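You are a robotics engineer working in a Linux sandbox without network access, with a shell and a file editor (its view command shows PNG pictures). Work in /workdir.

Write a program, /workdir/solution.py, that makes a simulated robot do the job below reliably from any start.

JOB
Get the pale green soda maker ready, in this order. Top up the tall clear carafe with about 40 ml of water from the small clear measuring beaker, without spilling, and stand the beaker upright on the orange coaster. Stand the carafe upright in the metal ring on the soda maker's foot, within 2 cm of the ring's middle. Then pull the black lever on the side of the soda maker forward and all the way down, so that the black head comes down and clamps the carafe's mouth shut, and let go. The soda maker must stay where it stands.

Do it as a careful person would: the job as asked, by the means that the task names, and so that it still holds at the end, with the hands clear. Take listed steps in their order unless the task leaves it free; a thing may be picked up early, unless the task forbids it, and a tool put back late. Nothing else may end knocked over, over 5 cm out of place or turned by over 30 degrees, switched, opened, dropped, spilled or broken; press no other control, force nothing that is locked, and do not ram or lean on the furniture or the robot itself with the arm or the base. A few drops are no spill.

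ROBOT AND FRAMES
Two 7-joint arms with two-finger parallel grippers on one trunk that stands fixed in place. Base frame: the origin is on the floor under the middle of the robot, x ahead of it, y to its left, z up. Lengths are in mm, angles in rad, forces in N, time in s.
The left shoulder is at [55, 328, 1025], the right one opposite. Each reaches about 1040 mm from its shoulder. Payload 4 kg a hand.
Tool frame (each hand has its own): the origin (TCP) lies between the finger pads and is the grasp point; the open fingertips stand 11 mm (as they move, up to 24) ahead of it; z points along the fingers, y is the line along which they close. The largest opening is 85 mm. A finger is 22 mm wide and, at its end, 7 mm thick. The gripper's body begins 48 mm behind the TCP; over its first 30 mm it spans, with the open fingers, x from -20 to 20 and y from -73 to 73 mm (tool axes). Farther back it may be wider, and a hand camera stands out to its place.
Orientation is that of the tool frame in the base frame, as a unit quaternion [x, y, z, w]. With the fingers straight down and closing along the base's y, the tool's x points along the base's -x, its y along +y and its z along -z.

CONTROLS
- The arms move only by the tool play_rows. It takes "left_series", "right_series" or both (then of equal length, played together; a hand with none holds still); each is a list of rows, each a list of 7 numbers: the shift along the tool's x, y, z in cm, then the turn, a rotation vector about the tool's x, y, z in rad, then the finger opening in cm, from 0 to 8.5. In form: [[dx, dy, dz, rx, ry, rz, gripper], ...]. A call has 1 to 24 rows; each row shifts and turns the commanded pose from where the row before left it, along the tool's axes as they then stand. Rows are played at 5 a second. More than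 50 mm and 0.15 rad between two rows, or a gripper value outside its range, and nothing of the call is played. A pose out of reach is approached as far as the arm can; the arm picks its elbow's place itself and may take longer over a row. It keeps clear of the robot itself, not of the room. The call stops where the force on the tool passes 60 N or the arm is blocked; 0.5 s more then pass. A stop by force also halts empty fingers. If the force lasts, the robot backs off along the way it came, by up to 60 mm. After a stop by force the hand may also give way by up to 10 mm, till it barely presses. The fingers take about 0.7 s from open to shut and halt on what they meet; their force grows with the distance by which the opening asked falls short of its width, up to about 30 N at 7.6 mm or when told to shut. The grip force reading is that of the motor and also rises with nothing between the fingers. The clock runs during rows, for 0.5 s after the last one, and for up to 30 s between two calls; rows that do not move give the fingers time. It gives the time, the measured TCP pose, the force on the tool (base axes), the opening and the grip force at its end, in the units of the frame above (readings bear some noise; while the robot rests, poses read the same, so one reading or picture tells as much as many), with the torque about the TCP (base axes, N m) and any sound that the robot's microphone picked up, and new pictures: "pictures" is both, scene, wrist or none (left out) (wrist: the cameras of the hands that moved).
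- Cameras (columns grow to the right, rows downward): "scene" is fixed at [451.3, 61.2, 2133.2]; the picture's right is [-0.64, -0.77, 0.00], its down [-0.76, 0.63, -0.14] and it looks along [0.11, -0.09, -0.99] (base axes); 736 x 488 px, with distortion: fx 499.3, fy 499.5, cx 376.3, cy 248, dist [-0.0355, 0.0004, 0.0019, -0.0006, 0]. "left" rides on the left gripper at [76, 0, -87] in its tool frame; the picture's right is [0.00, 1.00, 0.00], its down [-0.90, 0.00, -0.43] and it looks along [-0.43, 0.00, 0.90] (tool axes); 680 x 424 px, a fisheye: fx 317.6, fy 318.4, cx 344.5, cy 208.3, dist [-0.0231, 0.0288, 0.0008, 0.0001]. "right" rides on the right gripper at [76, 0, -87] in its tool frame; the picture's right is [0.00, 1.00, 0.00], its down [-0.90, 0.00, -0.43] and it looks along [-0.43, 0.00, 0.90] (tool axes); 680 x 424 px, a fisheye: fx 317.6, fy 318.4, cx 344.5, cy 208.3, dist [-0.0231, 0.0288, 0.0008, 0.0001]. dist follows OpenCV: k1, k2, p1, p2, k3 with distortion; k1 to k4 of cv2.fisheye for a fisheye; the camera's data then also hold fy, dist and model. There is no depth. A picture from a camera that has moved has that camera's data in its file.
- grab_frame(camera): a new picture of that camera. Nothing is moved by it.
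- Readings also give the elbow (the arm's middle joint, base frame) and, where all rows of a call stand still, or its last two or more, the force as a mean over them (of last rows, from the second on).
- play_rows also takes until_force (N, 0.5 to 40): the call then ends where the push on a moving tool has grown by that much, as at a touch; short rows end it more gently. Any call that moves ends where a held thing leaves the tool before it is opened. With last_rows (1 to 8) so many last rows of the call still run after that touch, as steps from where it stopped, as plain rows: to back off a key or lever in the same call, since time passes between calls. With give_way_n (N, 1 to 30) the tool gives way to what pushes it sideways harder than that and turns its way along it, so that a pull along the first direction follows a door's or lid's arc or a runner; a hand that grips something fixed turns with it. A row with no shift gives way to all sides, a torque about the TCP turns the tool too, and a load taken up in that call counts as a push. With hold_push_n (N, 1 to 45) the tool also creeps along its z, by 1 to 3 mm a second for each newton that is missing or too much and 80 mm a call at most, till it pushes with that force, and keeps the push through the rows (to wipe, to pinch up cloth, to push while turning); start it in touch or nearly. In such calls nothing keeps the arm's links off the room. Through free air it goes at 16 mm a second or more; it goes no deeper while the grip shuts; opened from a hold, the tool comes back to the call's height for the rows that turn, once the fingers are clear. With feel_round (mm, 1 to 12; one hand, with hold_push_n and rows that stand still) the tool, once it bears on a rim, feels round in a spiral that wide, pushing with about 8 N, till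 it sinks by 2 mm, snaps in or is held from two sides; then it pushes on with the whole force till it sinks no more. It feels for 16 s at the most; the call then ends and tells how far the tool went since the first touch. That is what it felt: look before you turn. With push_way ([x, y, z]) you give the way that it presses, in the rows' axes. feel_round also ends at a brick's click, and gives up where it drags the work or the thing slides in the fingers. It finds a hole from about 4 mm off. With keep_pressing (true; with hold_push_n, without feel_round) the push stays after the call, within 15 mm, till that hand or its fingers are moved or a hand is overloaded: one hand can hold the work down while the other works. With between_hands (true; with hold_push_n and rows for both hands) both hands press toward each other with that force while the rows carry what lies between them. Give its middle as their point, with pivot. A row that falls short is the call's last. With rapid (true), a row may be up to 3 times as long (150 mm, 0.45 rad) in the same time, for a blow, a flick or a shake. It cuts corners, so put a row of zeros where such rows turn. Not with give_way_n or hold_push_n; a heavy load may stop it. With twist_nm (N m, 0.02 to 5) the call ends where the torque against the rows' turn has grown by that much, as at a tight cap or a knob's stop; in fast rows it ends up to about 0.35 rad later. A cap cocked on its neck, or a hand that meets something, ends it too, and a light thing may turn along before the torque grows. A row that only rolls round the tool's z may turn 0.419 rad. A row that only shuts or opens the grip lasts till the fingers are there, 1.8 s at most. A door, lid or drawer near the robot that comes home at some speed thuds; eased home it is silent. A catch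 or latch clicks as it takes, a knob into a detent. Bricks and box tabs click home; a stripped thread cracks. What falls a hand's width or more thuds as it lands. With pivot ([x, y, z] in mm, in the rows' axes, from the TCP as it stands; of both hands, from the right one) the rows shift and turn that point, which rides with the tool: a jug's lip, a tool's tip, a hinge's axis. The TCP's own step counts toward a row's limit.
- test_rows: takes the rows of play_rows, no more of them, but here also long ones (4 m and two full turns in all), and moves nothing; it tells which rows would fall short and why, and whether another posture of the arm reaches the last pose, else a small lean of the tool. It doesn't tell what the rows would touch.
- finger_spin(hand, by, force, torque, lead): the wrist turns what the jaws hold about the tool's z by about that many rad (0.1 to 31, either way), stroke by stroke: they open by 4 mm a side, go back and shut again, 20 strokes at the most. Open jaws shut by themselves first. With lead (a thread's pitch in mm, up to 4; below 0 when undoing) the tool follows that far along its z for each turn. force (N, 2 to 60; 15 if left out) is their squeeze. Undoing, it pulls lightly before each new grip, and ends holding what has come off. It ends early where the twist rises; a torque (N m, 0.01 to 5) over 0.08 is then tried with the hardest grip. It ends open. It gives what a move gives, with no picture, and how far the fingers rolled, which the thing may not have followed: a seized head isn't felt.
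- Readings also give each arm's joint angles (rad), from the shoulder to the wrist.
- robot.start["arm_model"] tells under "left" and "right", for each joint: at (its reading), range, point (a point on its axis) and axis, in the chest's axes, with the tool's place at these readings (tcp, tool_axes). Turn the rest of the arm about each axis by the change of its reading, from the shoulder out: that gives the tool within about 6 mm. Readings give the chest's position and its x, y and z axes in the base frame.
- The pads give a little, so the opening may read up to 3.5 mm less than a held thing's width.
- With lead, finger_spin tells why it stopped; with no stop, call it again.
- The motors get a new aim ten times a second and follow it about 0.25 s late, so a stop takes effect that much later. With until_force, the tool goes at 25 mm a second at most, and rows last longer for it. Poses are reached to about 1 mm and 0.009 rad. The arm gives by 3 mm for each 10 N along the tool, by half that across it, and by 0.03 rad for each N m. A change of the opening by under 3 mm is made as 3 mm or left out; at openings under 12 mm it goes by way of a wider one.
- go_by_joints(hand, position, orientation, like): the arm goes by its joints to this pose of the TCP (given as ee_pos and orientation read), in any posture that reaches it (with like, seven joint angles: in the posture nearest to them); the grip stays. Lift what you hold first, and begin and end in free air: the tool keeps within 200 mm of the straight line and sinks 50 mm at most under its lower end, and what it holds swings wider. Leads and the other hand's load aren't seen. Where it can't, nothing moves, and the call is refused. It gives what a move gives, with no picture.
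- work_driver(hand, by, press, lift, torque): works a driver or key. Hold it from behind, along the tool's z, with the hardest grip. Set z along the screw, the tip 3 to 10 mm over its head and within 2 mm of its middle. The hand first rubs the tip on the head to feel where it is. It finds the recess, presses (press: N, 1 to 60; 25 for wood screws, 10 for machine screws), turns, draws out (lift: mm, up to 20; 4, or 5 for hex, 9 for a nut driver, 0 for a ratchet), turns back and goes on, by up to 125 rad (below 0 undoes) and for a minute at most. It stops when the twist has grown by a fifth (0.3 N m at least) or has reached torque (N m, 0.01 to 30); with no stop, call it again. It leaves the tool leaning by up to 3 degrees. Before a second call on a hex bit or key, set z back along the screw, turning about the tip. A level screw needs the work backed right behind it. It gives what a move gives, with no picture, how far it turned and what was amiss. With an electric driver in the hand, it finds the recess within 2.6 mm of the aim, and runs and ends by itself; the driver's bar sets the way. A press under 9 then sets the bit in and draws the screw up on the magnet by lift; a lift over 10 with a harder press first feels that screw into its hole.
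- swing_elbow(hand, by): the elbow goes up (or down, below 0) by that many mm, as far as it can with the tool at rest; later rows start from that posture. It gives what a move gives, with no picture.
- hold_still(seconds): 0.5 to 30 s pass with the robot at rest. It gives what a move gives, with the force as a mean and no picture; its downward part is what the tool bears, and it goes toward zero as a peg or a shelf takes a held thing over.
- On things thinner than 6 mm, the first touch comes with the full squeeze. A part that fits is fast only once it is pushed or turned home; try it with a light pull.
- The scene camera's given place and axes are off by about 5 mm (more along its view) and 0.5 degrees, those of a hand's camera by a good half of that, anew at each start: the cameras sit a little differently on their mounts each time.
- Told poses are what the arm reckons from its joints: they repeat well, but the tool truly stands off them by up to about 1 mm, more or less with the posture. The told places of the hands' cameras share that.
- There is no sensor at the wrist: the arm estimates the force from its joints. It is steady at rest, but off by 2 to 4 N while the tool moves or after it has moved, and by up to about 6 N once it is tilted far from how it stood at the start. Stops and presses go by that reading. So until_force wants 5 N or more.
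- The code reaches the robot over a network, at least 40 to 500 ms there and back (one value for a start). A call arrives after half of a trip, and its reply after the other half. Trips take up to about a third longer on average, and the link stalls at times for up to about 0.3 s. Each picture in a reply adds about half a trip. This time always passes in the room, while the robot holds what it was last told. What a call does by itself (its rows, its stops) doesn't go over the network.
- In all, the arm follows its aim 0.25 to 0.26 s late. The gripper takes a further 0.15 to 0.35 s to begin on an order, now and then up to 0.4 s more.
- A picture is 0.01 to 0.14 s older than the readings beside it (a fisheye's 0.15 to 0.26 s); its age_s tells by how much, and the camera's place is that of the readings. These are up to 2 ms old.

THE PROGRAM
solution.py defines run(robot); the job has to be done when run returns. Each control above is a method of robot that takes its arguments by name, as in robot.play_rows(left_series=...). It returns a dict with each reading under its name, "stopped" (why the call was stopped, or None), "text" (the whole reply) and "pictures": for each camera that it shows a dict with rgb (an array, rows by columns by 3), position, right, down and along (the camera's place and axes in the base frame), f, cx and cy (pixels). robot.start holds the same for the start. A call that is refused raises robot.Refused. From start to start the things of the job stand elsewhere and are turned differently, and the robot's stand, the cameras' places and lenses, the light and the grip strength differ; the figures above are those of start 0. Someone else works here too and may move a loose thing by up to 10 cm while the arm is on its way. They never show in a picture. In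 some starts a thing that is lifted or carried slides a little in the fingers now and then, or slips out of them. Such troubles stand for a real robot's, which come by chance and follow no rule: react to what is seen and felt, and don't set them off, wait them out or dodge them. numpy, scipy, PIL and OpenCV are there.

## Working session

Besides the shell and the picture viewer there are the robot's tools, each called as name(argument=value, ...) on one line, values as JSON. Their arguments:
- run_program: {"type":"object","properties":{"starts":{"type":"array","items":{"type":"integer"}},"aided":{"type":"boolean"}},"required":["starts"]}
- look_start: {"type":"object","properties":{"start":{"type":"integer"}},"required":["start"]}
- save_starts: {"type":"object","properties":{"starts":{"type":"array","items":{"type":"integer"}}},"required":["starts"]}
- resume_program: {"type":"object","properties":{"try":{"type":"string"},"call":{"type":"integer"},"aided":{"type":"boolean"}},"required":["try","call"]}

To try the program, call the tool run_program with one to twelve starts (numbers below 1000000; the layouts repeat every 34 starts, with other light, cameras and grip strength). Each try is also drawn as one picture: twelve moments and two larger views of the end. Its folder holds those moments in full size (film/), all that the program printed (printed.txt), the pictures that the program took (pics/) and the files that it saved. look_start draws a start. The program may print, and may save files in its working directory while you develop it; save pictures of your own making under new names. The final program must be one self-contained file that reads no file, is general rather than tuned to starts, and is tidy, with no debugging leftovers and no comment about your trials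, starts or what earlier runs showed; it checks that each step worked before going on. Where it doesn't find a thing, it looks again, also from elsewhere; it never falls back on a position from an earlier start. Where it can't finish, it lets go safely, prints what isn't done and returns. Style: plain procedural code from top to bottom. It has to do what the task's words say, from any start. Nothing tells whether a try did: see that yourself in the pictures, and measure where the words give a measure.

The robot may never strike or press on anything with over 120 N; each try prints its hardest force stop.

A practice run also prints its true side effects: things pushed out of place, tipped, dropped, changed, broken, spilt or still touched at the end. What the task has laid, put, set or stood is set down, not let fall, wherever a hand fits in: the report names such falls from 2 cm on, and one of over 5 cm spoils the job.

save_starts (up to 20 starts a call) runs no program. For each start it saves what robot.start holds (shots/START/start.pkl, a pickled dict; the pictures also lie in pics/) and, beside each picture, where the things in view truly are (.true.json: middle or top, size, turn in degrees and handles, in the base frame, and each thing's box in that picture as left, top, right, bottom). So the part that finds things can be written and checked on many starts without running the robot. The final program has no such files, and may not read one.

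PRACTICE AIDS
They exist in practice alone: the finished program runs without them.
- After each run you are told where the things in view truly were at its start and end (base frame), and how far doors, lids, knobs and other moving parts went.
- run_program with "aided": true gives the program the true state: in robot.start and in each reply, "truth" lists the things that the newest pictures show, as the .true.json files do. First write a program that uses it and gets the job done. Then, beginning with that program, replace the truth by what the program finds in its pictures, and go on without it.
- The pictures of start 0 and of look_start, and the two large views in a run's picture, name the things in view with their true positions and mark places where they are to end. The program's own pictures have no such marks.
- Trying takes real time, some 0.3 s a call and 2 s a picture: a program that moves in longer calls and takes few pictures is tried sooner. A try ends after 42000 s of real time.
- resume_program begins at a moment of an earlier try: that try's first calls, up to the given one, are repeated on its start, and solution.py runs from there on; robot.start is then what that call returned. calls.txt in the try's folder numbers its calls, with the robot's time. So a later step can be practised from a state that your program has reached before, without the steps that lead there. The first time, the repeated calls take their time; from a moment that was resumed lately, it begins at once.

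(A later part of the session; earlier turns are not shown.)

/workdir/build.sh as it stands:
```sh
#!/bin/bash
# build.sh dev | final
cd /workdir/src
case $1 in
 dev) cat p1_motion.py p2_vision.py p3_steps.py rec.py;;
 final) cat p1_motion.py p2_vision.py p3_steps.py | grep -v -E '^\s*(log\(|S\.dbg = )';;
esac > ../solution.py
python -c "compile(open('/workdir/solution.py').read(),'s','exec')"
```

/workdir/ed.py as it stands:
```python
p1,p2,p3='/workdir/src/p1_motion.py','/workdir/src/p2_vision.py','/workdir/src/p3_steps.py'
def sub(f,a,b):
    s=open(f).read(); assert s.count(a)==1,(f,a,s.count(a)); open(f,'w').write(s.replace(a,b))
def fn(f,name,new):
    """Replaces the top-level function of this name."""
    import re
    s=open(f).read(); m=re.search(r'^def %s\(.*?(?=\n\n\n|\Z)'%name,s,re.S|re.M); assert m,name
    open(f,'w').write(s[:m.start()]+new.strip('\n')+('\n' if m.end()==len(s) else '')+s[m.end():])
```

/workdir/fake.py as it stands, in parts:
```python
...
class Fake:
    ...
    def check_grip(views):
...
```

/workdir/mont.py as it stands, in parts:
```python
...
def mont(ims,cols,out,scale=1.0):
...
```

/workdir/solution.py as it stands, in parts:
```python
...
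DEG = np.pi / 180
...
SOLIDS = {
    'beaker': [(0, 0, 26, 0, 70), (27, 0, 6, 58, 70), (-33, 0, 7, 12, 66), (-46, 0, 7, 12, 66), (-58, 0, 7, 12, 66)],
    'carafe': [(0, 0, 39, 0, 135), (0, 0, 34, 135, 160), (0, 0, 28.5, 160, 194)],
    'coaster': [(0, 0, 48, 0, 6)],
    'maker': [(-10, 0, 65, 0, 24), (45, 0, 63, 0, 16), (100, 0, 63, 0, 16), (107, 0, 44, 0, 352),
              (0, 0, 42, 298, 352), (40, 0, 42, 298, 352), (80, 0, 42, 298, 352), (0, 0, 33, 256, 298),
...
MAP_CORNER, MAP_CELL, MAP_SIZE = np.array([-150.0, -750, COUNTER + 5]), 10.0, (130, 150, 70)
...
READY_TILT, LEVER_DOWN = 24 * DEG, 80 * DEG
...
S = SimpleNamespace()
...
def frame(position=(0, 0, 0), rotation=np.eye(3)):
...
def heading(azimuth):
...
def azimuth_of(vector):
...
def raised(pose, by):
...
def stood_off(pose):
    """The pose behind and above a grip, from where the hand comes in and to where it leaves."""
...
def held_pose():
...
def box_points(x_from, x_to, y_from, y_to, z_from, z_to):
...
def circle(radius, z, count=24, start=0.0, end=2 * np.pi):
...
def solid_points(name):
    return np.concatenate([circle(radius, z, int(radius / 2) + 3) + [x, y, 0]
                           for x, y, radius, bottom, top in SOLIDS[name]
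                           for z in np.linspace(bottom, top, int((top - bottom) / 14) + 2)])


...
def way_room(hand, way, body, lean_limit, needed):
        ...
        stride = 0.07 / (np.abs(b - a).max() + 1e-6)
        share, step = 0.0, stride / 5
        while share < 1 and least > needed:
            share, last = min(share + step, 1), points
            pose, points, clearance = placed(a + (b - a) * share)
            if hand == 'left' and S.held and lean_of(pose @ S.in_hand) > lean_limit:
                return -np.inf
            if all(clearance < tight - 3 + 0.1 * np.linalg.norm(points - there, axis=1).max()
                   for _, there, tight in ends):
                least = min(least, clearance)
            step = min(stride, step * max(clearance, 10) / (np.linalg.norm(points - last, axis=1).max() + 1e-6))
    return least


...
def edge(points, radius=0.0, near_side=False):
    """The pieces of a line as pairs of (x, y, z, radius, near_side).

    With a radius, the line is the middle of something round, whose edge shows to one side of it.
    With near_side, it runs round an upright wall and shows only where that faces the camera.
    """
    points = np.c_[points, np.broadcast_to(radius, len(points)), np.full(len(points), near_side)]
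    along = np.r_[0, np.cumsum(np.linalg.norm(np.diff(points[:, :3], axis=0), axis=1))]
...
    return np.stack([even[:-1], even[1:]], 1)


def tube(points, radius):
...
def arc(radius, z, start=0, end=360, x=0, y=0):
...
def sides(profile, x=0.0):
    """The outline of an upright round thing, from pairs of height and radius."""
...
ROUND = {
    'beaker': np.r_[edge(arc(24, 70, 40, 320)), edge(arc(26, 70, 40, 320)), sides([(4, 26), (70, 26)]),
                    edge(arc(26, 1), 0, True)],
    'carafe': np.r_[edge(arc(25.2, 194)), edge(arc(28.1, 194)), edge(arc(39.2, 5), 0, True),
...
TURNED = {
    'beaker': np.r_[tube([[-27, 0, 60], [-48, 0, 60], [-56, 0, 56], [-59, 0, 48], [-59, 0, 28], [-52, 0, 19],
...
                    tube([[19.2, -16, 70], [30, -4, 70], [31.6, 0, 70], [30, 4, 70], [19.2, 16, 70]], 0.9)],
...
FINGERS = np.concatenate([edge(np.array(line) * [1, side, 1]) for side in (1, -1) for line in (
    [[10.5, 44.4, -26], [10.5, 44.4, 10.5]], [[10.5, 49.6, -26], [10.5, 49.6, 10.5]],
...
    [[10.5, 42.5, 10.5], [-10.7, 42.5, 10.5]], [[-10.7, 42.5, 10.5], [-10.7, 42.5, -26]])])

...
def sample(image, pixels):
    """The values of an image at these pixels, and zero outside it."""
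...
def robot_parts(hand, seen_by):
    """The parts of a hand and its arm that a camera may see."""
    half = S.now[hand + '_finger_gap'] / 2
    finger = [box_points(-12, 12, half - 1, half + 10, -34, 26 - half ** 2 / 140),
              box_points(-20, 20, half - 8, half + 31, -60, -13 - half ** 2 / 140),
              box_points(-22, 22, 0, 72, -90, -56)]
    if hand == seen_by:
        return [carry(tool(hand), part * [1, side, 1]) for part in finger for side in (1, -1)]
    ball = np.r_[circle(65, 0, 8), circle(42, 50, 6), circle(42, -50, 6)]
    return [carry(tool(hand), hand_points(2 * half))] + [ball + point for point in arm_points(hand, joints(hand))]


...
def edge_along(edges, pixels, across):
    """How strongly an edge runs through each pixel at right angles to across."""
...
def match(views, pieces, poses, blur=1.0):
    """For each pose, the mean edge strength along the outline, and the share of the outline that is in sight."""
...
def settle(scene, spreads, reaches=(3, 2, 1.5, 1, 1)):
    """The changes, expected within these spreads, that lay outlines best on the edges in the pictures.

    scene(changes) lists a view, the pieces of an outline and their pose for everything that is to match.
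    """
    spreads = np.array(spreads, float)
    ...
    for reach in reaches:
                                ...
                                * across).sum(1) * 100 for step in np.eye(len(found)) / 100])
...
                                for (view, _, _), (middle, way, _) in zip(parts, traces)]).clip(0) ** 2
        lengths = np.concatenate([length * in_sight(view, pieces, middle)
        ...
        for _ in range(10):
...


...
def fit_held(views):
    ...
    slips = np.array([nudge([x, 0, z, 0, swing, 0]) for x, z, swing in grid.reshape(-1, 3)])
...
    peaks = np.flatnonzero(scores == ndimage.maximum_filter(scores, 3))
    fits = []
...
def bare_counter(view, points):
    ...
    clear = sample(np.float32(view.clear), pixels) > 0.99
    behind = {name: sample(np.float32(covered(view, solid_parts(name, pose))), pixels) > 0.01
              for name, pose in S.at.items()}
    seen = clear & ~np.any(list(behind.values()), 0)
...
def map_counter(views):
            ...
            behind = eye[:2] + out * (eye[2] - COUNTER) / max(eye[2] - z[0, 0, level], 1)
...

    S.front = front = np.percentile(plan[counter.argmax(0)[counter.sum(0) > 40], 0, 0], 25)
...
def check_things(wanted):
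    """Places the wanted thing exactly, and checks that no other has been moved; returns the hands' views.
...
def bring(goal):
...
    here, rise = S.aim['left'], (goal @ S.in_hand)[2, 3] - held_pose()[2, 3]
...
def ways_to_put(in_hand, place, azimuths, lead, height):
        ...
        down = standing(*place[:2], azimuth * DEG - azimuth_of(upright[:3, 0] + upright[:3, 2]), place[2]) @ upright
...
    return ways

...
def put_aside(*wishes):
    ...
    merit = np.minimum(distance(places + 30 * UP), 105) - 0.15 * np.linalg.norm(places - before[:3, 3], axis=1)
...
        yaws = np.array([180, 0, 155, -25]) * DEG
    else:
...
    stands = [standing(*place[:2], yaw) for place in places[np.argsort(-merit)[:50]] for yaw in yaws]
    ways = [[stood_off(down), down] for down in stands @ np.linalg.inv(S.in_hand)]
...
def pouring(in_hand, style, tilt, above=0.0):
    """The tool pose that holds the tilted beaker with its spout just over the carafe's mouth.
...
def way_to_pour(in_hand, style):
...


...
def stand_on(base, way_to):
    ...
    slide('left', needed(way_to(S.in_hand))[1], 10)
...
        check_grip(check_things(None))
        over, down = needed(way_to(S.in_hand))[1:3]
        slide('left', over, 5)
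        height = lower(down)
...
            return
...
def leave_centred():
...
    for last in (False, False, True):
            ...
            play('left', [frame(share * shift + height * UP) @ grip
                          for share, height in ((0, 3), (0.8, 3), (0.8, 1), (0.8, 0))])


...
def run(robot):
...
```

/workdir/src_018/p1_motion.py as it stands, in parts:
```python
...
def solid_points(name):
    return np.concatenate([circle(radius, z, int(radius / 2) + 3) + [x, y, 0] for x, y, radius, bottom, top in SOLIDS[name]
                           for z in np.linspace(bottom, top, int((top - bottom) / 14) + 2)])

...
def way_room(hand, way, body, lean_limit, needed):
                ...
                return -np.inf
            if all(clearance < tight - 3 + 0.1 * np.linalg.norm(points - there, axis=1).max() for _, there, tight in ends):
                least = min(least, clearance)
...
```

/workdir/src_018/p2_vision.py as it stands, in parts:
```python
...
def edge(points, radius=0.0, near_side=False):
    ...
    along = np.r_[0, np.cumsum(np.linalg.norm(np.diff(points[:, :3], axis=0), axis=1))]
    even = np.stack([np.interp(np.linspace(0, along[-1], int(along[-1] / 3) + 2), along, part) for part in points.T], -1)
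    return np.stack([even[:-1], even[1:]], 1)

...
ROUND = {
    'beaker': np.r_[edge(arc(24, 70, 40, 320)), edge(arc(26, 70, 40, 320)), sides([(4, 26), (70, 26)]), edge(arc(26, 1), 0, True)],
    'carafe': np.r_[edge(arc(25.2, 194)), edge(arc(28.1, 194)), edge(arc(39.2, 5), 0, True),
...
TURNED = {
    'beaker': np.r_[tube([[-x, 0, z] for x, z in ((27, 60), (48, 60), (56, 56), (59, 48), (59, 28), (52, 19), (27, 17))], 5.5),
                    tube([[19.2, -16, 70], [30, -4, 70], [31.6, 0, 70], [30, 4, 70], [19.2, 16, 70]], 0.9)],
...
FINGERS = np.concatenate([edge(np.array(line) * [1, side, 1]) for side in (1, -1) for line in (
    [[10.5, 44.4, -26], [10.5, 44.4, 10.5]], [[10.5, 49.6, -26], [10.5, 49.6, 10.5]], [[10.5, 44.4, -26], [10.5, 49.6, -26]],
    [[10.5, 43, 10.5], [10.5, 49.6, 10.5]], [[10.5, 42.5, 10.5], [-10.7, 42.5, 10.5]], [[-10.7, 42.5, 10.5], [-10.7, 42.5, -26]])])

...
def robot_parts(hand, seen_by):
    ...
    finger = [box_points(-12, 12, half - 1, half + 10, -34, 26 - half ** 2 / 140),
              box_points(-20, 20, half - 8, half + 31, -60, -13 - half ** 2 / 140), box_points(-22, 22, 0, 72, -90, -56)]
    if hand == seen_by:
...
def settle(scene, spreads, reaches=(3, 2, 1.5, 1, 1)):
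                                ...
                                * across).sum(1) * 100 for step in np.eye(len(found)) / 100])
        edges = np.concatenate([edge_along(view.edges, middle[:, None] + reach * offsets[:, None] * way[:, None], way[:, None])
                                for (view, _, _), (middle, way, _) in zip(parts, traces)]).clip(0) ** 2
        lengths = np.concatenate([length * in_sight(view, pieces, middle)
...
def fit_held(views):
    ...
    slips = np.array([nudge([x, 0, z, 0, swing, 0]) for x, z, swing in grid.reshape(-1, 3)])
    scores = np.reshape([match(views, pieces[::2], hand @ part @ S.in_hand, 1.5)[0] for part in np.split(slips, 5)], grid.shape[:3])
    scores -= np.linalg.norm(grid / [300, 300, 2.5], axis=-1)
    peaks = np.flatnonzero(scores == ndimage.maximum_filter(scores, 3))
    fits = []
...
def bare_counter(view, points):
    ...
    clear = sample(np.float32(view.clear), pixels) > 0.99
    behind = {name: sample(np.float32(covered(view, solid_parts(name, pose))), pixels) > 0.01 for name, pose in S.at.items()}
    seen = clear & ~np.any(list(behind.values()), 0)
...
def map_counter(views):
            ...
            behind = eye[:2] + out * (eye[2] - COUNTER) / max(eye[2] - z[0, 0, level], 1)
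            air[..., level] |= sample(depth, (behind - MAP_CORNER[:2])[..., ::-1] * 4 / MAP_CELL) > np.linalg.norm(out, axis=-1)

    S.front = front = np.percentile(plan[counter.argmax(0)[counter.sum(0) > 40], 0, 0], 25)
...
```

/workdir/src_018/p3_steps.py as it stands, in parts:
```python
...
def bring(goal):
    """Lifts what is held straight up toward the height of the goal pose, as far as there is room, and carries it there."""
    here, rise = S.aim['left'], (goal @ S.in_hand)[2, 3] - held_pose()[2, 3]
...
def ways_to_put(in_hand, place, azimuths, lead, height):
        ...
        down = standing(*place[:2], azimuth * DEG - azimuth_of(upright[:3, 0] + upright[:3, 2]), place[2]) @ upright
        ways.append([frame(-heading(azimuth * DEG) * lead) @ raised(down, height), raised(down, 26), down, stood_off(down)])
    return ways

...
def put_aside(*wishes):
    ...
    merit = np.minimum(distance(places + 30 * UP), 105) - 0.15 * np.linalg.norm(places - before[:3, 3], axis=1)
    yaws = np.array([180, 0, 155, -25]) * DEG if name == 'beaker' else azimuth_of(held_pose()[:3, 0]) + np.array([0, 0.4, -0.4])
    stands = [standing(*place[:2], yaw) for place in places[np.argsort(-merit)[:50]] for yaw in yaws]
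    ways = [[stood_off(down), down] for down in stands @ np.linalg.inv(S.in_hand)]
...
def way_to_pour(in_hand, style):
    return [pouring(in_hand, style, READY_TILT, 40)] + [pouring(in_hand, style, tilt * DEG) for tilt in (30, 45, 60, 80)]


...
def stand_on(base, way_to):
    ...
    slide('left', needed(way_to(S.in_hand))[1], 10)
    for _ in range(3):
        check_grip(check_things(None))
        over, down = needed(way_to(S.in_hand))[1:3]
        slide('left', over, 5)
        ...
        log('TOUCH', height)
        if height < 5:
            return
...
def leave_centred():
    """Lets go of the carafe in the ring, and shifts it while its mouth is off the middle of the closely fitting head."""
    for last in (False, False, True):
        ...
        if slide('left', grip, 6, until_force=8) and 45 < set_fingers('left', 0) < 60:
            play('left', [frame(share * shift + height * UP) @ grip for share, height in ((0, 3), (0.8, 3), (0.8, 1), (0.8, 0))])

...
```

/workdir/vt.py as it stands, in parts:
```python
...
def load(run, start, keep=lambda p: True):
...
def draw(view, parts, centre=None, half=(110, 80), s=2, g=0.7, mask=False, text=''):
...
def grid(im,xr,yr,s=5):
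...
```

```bash
cd /workdir && diff -rq src src_018; cat > /tmp/e.py <<'E'
from ed import *
sub(p1,'''    return np.concatenate([circle(radius, z, int(radius / 2) + 3) + [x, y, 0] for x, y, radius, bottom, top in SOLIDS[name]
                           for z''','''    return np.concatenate([circle(radius, z, int(radius / 2) + 3) + [x, y, 0]
                           for x, y, radius, bottom, top in SOLIDS[name]
                           for z''')
sub(p1,'''.max() for _, there, tight in ends):''','''.max()
                   for _, there, tight in ends):''')
sub(p2,'''    even = np.stack([np.interp(np.linspace(0, along[-1], int(along[-1] / 3) + 2), along, part) for part in points.T], -1)
''','''    marks = np.linspace(0, along[-1], int(along[-1] / 3) + 2)
    even = np.stack([np.interp(marks, along, part) for part in points.T], -1)
''')
sub(p2,'''sides([(4, 26), (70, 26)]), edge(arc(26, 1), 0, True)],''','''sides([(4, 26), (70, 26)]),
                    edge(arc(26, 1), 0, True)],''')
sub(p2,'''tube([[-x, 0, z] for x, z in ((27, 60), (48, 60), (56, 56), (59, 48), (59, 28), (52, 19), (27, 17))], 5.5),''',
'''tube([[-27, 0, 60], [-48, 0, 60], [-56, 0, 56], [-59, 0, 48], [-59, 0, 28], [-52, 0, 19],
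                          [-27, 0, 17]], 5.5),''')
sub(p2,'''    [[10.5, 44.4, -26], [10.5, 44.4, 10.5]], [[10.5, 49.6, -26], [10.5, 49.6, 10.5]], [[10.5, 44.4, -26], [10.5, 49.6, -26]],
    [[10.5, 43, 10.5], [10.5, 49.6, 10.5]], [[10.5, 42.5, 10.5], [-10.7, 42.5, 10.5]], [[-10.7, 42.5, 10.5], [-10.7, 42.5, -26]])])''',
'''    [[10.5, 44.4, -26], [10.5, 44.4, 10.5]], [[10.5, 49.6, -26], [10.5, 49.6, 10.5]],
    [[10.5, 44.4, -26], [10.5, 49.6, -26]], [[10.5, 43, 10.5], [10.5, 49.6, 10.5]],
    [[10.5, 42.5, 10.5], [-10.7, 42.5, 10.5]], [[-10.7, 42.5, 10.5], [-10.7, 42.5, -26]])])''')
sub(p2,'''-13 - half ** 2 / 140), box_points(-22''','''-13 - half ** 2 / 140),
              box_points(-22''')
sub(p2,'''        edges = np.concatenate([edge_along(view.edges, middle[:, None] + reach * offsets[:, None] * way[:, None], way[:, None])
''','''        ladder = reach * offsets[:, None]
        edges = np.concatenate([edge_along(view.edges, middle[:, None] + ladder * way[:, None], way[:, None])
''')
sub(p2,'''    scores = np.reshape([match(views, pieces[::2], hand @ part @ S.in_hand, 1.5)[0] for part in np.split(slips, 5)], grid.shape[:3])
    scores -= np.linalg.norm(grid / [300, 300, 2.5], axis=-1)
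''','''    scores = [match(views, pieces[::2], hand @ part @ S.in_hand, 1.5)[0] for part in np.split(slips, 5)]
    scores = np.reshape(scores, grid.shape[:3]) - np.linalg.norm(grid / [300, 300, 2.5], axis=-1)
''')
sub(p2,'''pixels) > 0.01 for name, pose in S.at.items()}''','''pixels) > 0.01
              for name, pose in S.at.items()}''')
sub(p2,'''            air[..., level] |= sample(depth, (behind - MAP_CORNER[:2])[..., ::-1] * 4 / MAP_CELL) > np.linalg.norm(out, axis=-1)
''','''            free_for = sample(depth, (behind - MAP_CORNER[:2])[..., ::-1] * 4 / MAP_CELL)
            air[..., level] |= free_for > np.linalg.norm(out, axis=-1)
''')
sub(p3,'''"""Lifts what is held straight up toward the height of the goal pose, as far as there is room, and carries it there."""''',
'''"""Lifts what is held toward the height of the goal pose, as far as there is room, and carries it there."""''')
sub(p3,'''        ways.append([frame(-heading(azimuth * DEG) * lead) @ raised(down, height), raised(down, 26), down, stood_off(down)])
''','''        ahead = frame(-heading(azimuth * DEG) * lead) @ raised(down, height)
        ways.append([ahead, raised(down, 26), down, stood_off(down)])
''')
sub(p3,'''    yaws = np.array([180, 0, 155, -25]) * DEG if name == 'beaker' else azimuth_of(held_pose()[:3, 0]) + np.array([0, 0.4, -0.4])
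''','''    if name == 'beaker':
        yaws = np.array([180, 0, 155, -25]) * DEG
    else:
        yaws = azimuth_of(held_pose()[:3, 0]) + np.array([0, 0.4, -0.4])
''')
sub(p3,'''    return [pouring(in_hand, style, READY_TILT, 40)] + [pouring(in_hand, style, tilt * DEG) for tilt in (30, 45, 60, 80)]
''','''    tipping = [pouring(in_hand, style, tilt * DEG) for tilt in (30, 45, 60, 80)]
    return [pouring(in_hand, style, READY_TILT, 40), *tipping]
''')
sub(p3,'''"""Lets go of the carafe in the ring, and shifts it while its mouth is off the middle of the closely fitting head."""''',
'''"""Lets go of the carafe in the ring, and shifts it while its mouth is off the middle of the narrow head."""''')
sub(p3,'''@ grip for share, height in ((0, 3),''','''@ grip
                          for share, height in ((0, 3),''')
sub(p3,'''    for _ in range(3):
        check_grip(check_things(None))
        over, down''','''    for leeway in (5, 6.5, 8):
        check_grip(check_things(None))
        over, down''')
sub(p3,"if height < 5:","if height < leeway:")
E
cd /workdir && PYTHONPATH=. python /tmp/e.py && ./build.sh final && awk 'length>120{print FNR": "length}' solution.py; grep -n -E 'log\(|dbg|TRUTH|truth|open\(|pickle' solution.py; cat allfake.sh; sed -n 1,200p fake.py
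```

```text
#!/bin/bash
export OMP_NUM_THREADS=1 OPENBLAS_NUM_THREADS=1; cd /workdir
python fake.py $(head -17 layouts.txt) > /tmp/a.txt 2>&1 & python fake.py $(tail -17 layouts.txt) > /tmp/b.txt 2>&1; wait; cat /tmp/a.txt /tmp/b.txt | cut -c1-230
"""Kinematic stand-in for the robot with maps from recorded surveys. fake.py RUN_START[:LAYOUT] ..."""
import vt, json, traceback, builtins
from vt import *
G = vars(vt)
def layout(n):
    T = {}
    for c in ('scene', 'left', 'right'):
        for t in json.load(open(f'/workdir/shots/{n}/pics/000_{c}.true.json'))['things']: T.setdefault(t['name'], t)
    if 'soda maker stand' not in T:
        p = T['soda maker clamp lever']['pivot']; T['soda maker stand'] = dict(name='soda maker stand', top=[p[0] - 15, p[1] + 50, 926], yaw=-90)
    return {name: true_pose(T, name) for name in NAMES}
MAPS = {}
def mapped(run, start):
    if (run, start) not in MAPS:
        V = surveyed(run, start); map_counter(V); MAPS[run, start] = S.map.copy(), S.counter_places.copy(), S.front, dict(S.at)
    return MAPS[run, start]
class Fake:
    class Refused(Exception): pass
    def __init__(s, n):
        s.start = pickle.load(open(f'/workdir/shots/{n % 34}/start.pkl', 'rb'))
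        s.q = {h: np.array(s.start[h + '_joint angles']) for h in ('left', 'right')}; s.gap = {'left': 85, 'right': 85}; s.hops = 0; s.notes = []; s.lever = 0; s.level = 38; s.path = []
    def reply(s, stopped=None):
        r = dict(stopped=stopped, text='', time=0)
        for h in s.q:
            p = forward(h, s.q[h])[0]
            r.update({h + '_ee_pos': p[:3, 3], h + '_orientation': Rotation.from_matrix(p[:3, :3]).as_quat(), h + '_joint angles': s.q[h], h + '_finger_gap': s.gap[h]})
        return r
    def go_by_joints(s, hand, position, like, orientation):
        for q in np.linspace(s.q[hand], like, 12): s.audit(hand, q)
        s.q[hand] = np.array(like); s.hops += 1; return s.reply()
    def audit(s, hand, q):
        body = laden(S.held, S.in_hand) if hand == 'left' and S.held else hand_points(s.gap[hand])
        P = np.r_[carry(forward(hand, q)[0], body), arm_points(hand, q)[:18]]; D = true_gap(P, s.stand); D[:, -18:] -= 50
        k, j = np.unravel_index(D.argmin(), D.shape); d = D[k, j]
        what = '%s %s %s %s map%.0f' % (hand[0], 'arm' if j >= len(body) else np.round(body[j]).astype(int).tolist(), 'pitcher handle dish blender berries pasta die fridge cabinet'.split()[k], np.round(P[j] - [*s.stand, 0]).astype(int).tolist(), distance(P[j:j + 1])[0] - 50 * (j >= len(body)))
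        s.path.append((d, what, [f.name for f in traceback.extract_stack() if f.name in G and f.name not in ('run', 'hop', 'play')]))
    def hold_still(s, seconds):
        return s.reply()
    def play_rows(s, left_series=None, right_series=None, until_force=None):
        h = 'left' if left_series else 'right'; p = forward(h, s.q[h])[0]
        if len(left_series or []) >= 20 and 'pour' in [f.name for f in traceback.extract_stack()]: s.level -= 21
        if h == 'right' and until_force == 13: s.lever = 85 * DEG; return s.reply('touch')
        for row in (left_series or right_series)[:7 if until_force and S.held else 99]:
            assert np.linalg.norm(row[:3]) <= 5 and np.linalg.norm(row[3:6]) <= 0.15, row
            p = p @ frame(np.array(row[:3]) * 10, turn(row[3:6])); q = posture(h, p, s.q[h])
            if q is None: s.notes.append('SHORT ' + traceback.extract_stack()[-4].name); return s.reply('short')
            if abs(q - s.q[h]).max() > 0.3: s.notes.append('jump %.2f ' % abs(q - s.q[h]).max() + traceback.extract_stack()[-4].name)
            s.q[h] = q; s.gap[h] = max(row[6] * 10, 50 if h == 'left' else 13); s.audit(h, q)
        return s.reply('touch' if until_force and S.held else None)
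def true_gap(P, stand):
    x, y, z = (P - [*stand, 0]).T
    def cyl(a, b, r, top): return np.hypot((np.hypot(x - a, y - b) - r).clip(0), (z - top).clip(0))
    def box(x0, x1, y0, y1, z0, z1): return np.linalg.norm([np.maximum(x0 - x, x - x1).clip(0), np.maximum(y0 - y, y - y1).clip(0), np.maximum(z0 - z, z - z1).clip(0)], axis=0)
    return np.array([cyl(-185, -110, 45, 1035), box(-191, -179, -70, -25, 940, 1028), cyl(-140, 380, 85, 962), cyl(55, -310, 85, 1295), cyl(-175, -310, 75, 950),
                   box(-52, 300, 277, 490, 0, 1197), box(-88, 0, 345, 415, 1000, 1070), box(-400, 400, -900, -455, 0, 3000), box(30, 400, -900, 900, 1425, 3000)])
def attempt(run_, start, n=None, at=None):
    m, places, front, at0 = mapped(run_, start); r = Fake(start if n is None else n)
    at = at or (dict(at0) if n is None else layout(n)); dy = int(round((at['maker'][1, 3] - at0['maker'][1, 3]) / 10)); dx = int(round((at['maker'][0, 3] - at0['maker'][0, 3]) / 10))
    m = np.concatenate([m[:25], ndimage.shift(m, (dx, dy, 0), order=0, mode='nearest')[25:]]); r.stand = at['maker'][:2, 3].copy()
    def survey(attempt):
        if attempt: raise SystemExit
        for hand, eye, target in LOOKOUTS: travel(hand, looking(eye, target))
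        S.at, S.map, S.counter_places, S.front, S.beaker_sightings = dict(at), m.copy(), places + [dx * 10, dy * 10, 0], front + dx * 10, []
    def check_grip(views):
        g = np.linalg.inv(S.in_hand); r.notes.append('%s az%.0f p%.0f' % (S.held[0], azimuth_of(g[:3, 0] + g[:3, 2]) / DEG, np.arcsin(-g[2, 2].clip(-1, 1)) / DEG))
    def printer(*a):
        if a[0].startswith('Looking'):
            r.notes.append('!!! %s @%s' % (a[1], '>'.join(f.name for f in traceback.extract_tb(sys.exc_info()[2])))); raise SystemExit
    G.update(survey=survey, check_grip=check_grip, print=printer, look=lambda *c: [None] * len(c), check_things=lambda w: [None] * 2, lever_angle=lambda v: r.lever,
             water_level=lambda v: r.level, settled=lambda v, p, pose: pose, view_of=lambda *a: None)
    t = time.time()
    try: run(r)
    except SystemExit: pass
    G['view_of'] = view_of
    d = min(r.path)
    return '%.0fs %d hops, least %.0f %s %s: %s' % (time.time() - t, r.hops, d[0], d[1], '>'.join(d[2][:3]), ' | '.join(dict.fromkeys(r.notes)))
if __name__ == '__main__':
    for a in sys.argv[1:]:
        builtins.print(a, attempt(*map(int, a.replace(':', '_').split('_'))), flush=True)
```

```bash
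cd /workdir && export OMP_NUM_THREADS=1 OPENBLAS_NUM_THREADS=1 && timeout 500 python fake.py 13_9:13 13_12:14 2>&1 | cut -c1-250; timeout 400 python replay.py 18 35 dev 2>&1 | tail -5 | cut -c1-200; cat replay.py | head -40; ./build.sh final; head -c 600 runs/018_start35/pics/$(ls runs/018_start35/pics | grep right.json | sed -n 6p); head -5 runs/018_start35/calls.txt
```

```text
13_9:13 10s 64 hops, least 33 l [17, -68, -21] pasta [13, 244, 983] map19 beaker_to_coaster>let_go>set_fingers: b az166 p90 | b az180 p66 | c az-5 p8
13_12:14 18s 64 hops, least 18 l [17, -68, -21] pasta [-63, 264, 997] map21 beaker_to_coaster>take_beaker>take: b az-152 p90 | b az-14 p56 | c az-5 p8
 [-2.53279657e-01  9.67393103e-01  0.00000000e+00 -6.10853426e+01]
 [ 0.00000000e+00  0.00000000e+00  1.00000000e+00  9.26000000e+02]
 [ 0.00000000e+00  0.00000000e+00  0.00000000e+00  1.00000000e+00]] 0.8119092225733406 []
LEVER 85.0
Done: about 38 ml added, beaker on the coaster, carafe clamped in the ring.
"""Replays a recorded try through the present sources. replay.py RUN START [stub|dev]"""
import sys, os, traceback, numpy as np, rv
def source(kind):
    text = ''.join(open('/workdir/src/' + f).read() for f in ('p1_motion.py', 'stub.py' if kind == 'stub' else 'p2_vision.py', 'p3_steps.py'))
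    name = '/tmp/sol_%s.py' % kind; open(name, 'w').write(text); G = {'log': print}
    exec(compile(text, name, 'exec'), G); return G
class End(BaseException): pass
class Replay:
    class Refused(Exception): pass
    def __init__(s, run, start):
        s.calls, s.pics, s.k = rv.calls(run, start), rv.pictures(run, start), 0
        s.start = s.reply(0)
    def reply(s, k):
        return dict(s.calls[k]['reply'], pictures={p['cam']: rv.rgb(p) for p in s.pics if p['n'] == k})
    def __getattr__(s, method):
        def call(**args):
            s.k += 1
            if s.k >= len(s.calls) or s.calls[s.k]['method'] != method:
                s.next = method, args; raise End()
            return s.reply(s.k)
        return call
if __name__ == '__main__':
    G = source(sys.argv[3] if len(sys.argv) > 3 else 'dev'); r = Replay(int(sys.argv[1]), int(sys.argv[2]))
    if len(sys.argv) > 4: G['log'] = lambda *a: None
    try: G['run'](r)
    except End:
        print('ended at', r.k, [f.name for f in traceback.extract_tb(sys.exc_info()[2])])
        m, a = r.next
        if 'like' in a: print(m, a['hand'], np.round(a['position']), np.round(a['like'], 2), 'from', G['tool'](a['hand'])[:3, 3], G['joints'](a['hand']))
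{"position": [340.2, 70.3, 1225.9], "right": [0.7328, -0.6805, -0.0002], "down": [-0.3059, -0.3292, -0.8934], "along": [0.6078, 0.6546, -0.4494], "f": 317.6, "cx": 344.5, "cy": 208.3, "fy": 318.4, "dist": [-0.0231, 0.0288, 0.0008, 0.0001], "model": "fisheye", "age_s": 0.184}1 8.4 s go_by_joints
2 17.0 s go_by_joints
3 21.6 s go_by_joints
4 22.9 s hold_still
5 23.1 s grab_frame
```

```bash
cd /workdir && mkdir -p src_019 && cp src/p?_*.py src_019/ && cp solution.py src_019/solution_final.py && cat > gv.py <<'E'
"""Montage of the gauge pictures of a final-build run. gv.py RUN"""
from vt import *
import json
ims=[]
for d in sorted(glob.glob('runs/%03d_start*'%int(sys.argv[1])),key=lambda d:int(d.split('start')[1])):
    G=[]
    for f in sorted(glob.glob(d+'/pics/*_right.json'),key=lambda f:int(f.split('/')[-1].split('_')[0])):
        j=json.load(open(f))
        if np.linalg.norm(np.subtract(j['position'],[340,70,1225]))<6: G.append((f,j))
    for k in range(1,len(G),3):
        f,j=G[k]; v=SimpleNamespace(lens=j,pose=frame(j['position'],np.transpose([j['right'],j['down'],j['along']])),rgb=np.float32(cv2.imread(f[:-4]+'png')[...,::-1]),n='%s.%d'%(d.split('start')[1],k//3))
        ims.append(draw(v,[],[470,210,1205],(58,72),2))
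mont(ims,8,'v/a.png')
E
grep -c . solution.py
```

```text
1004
```

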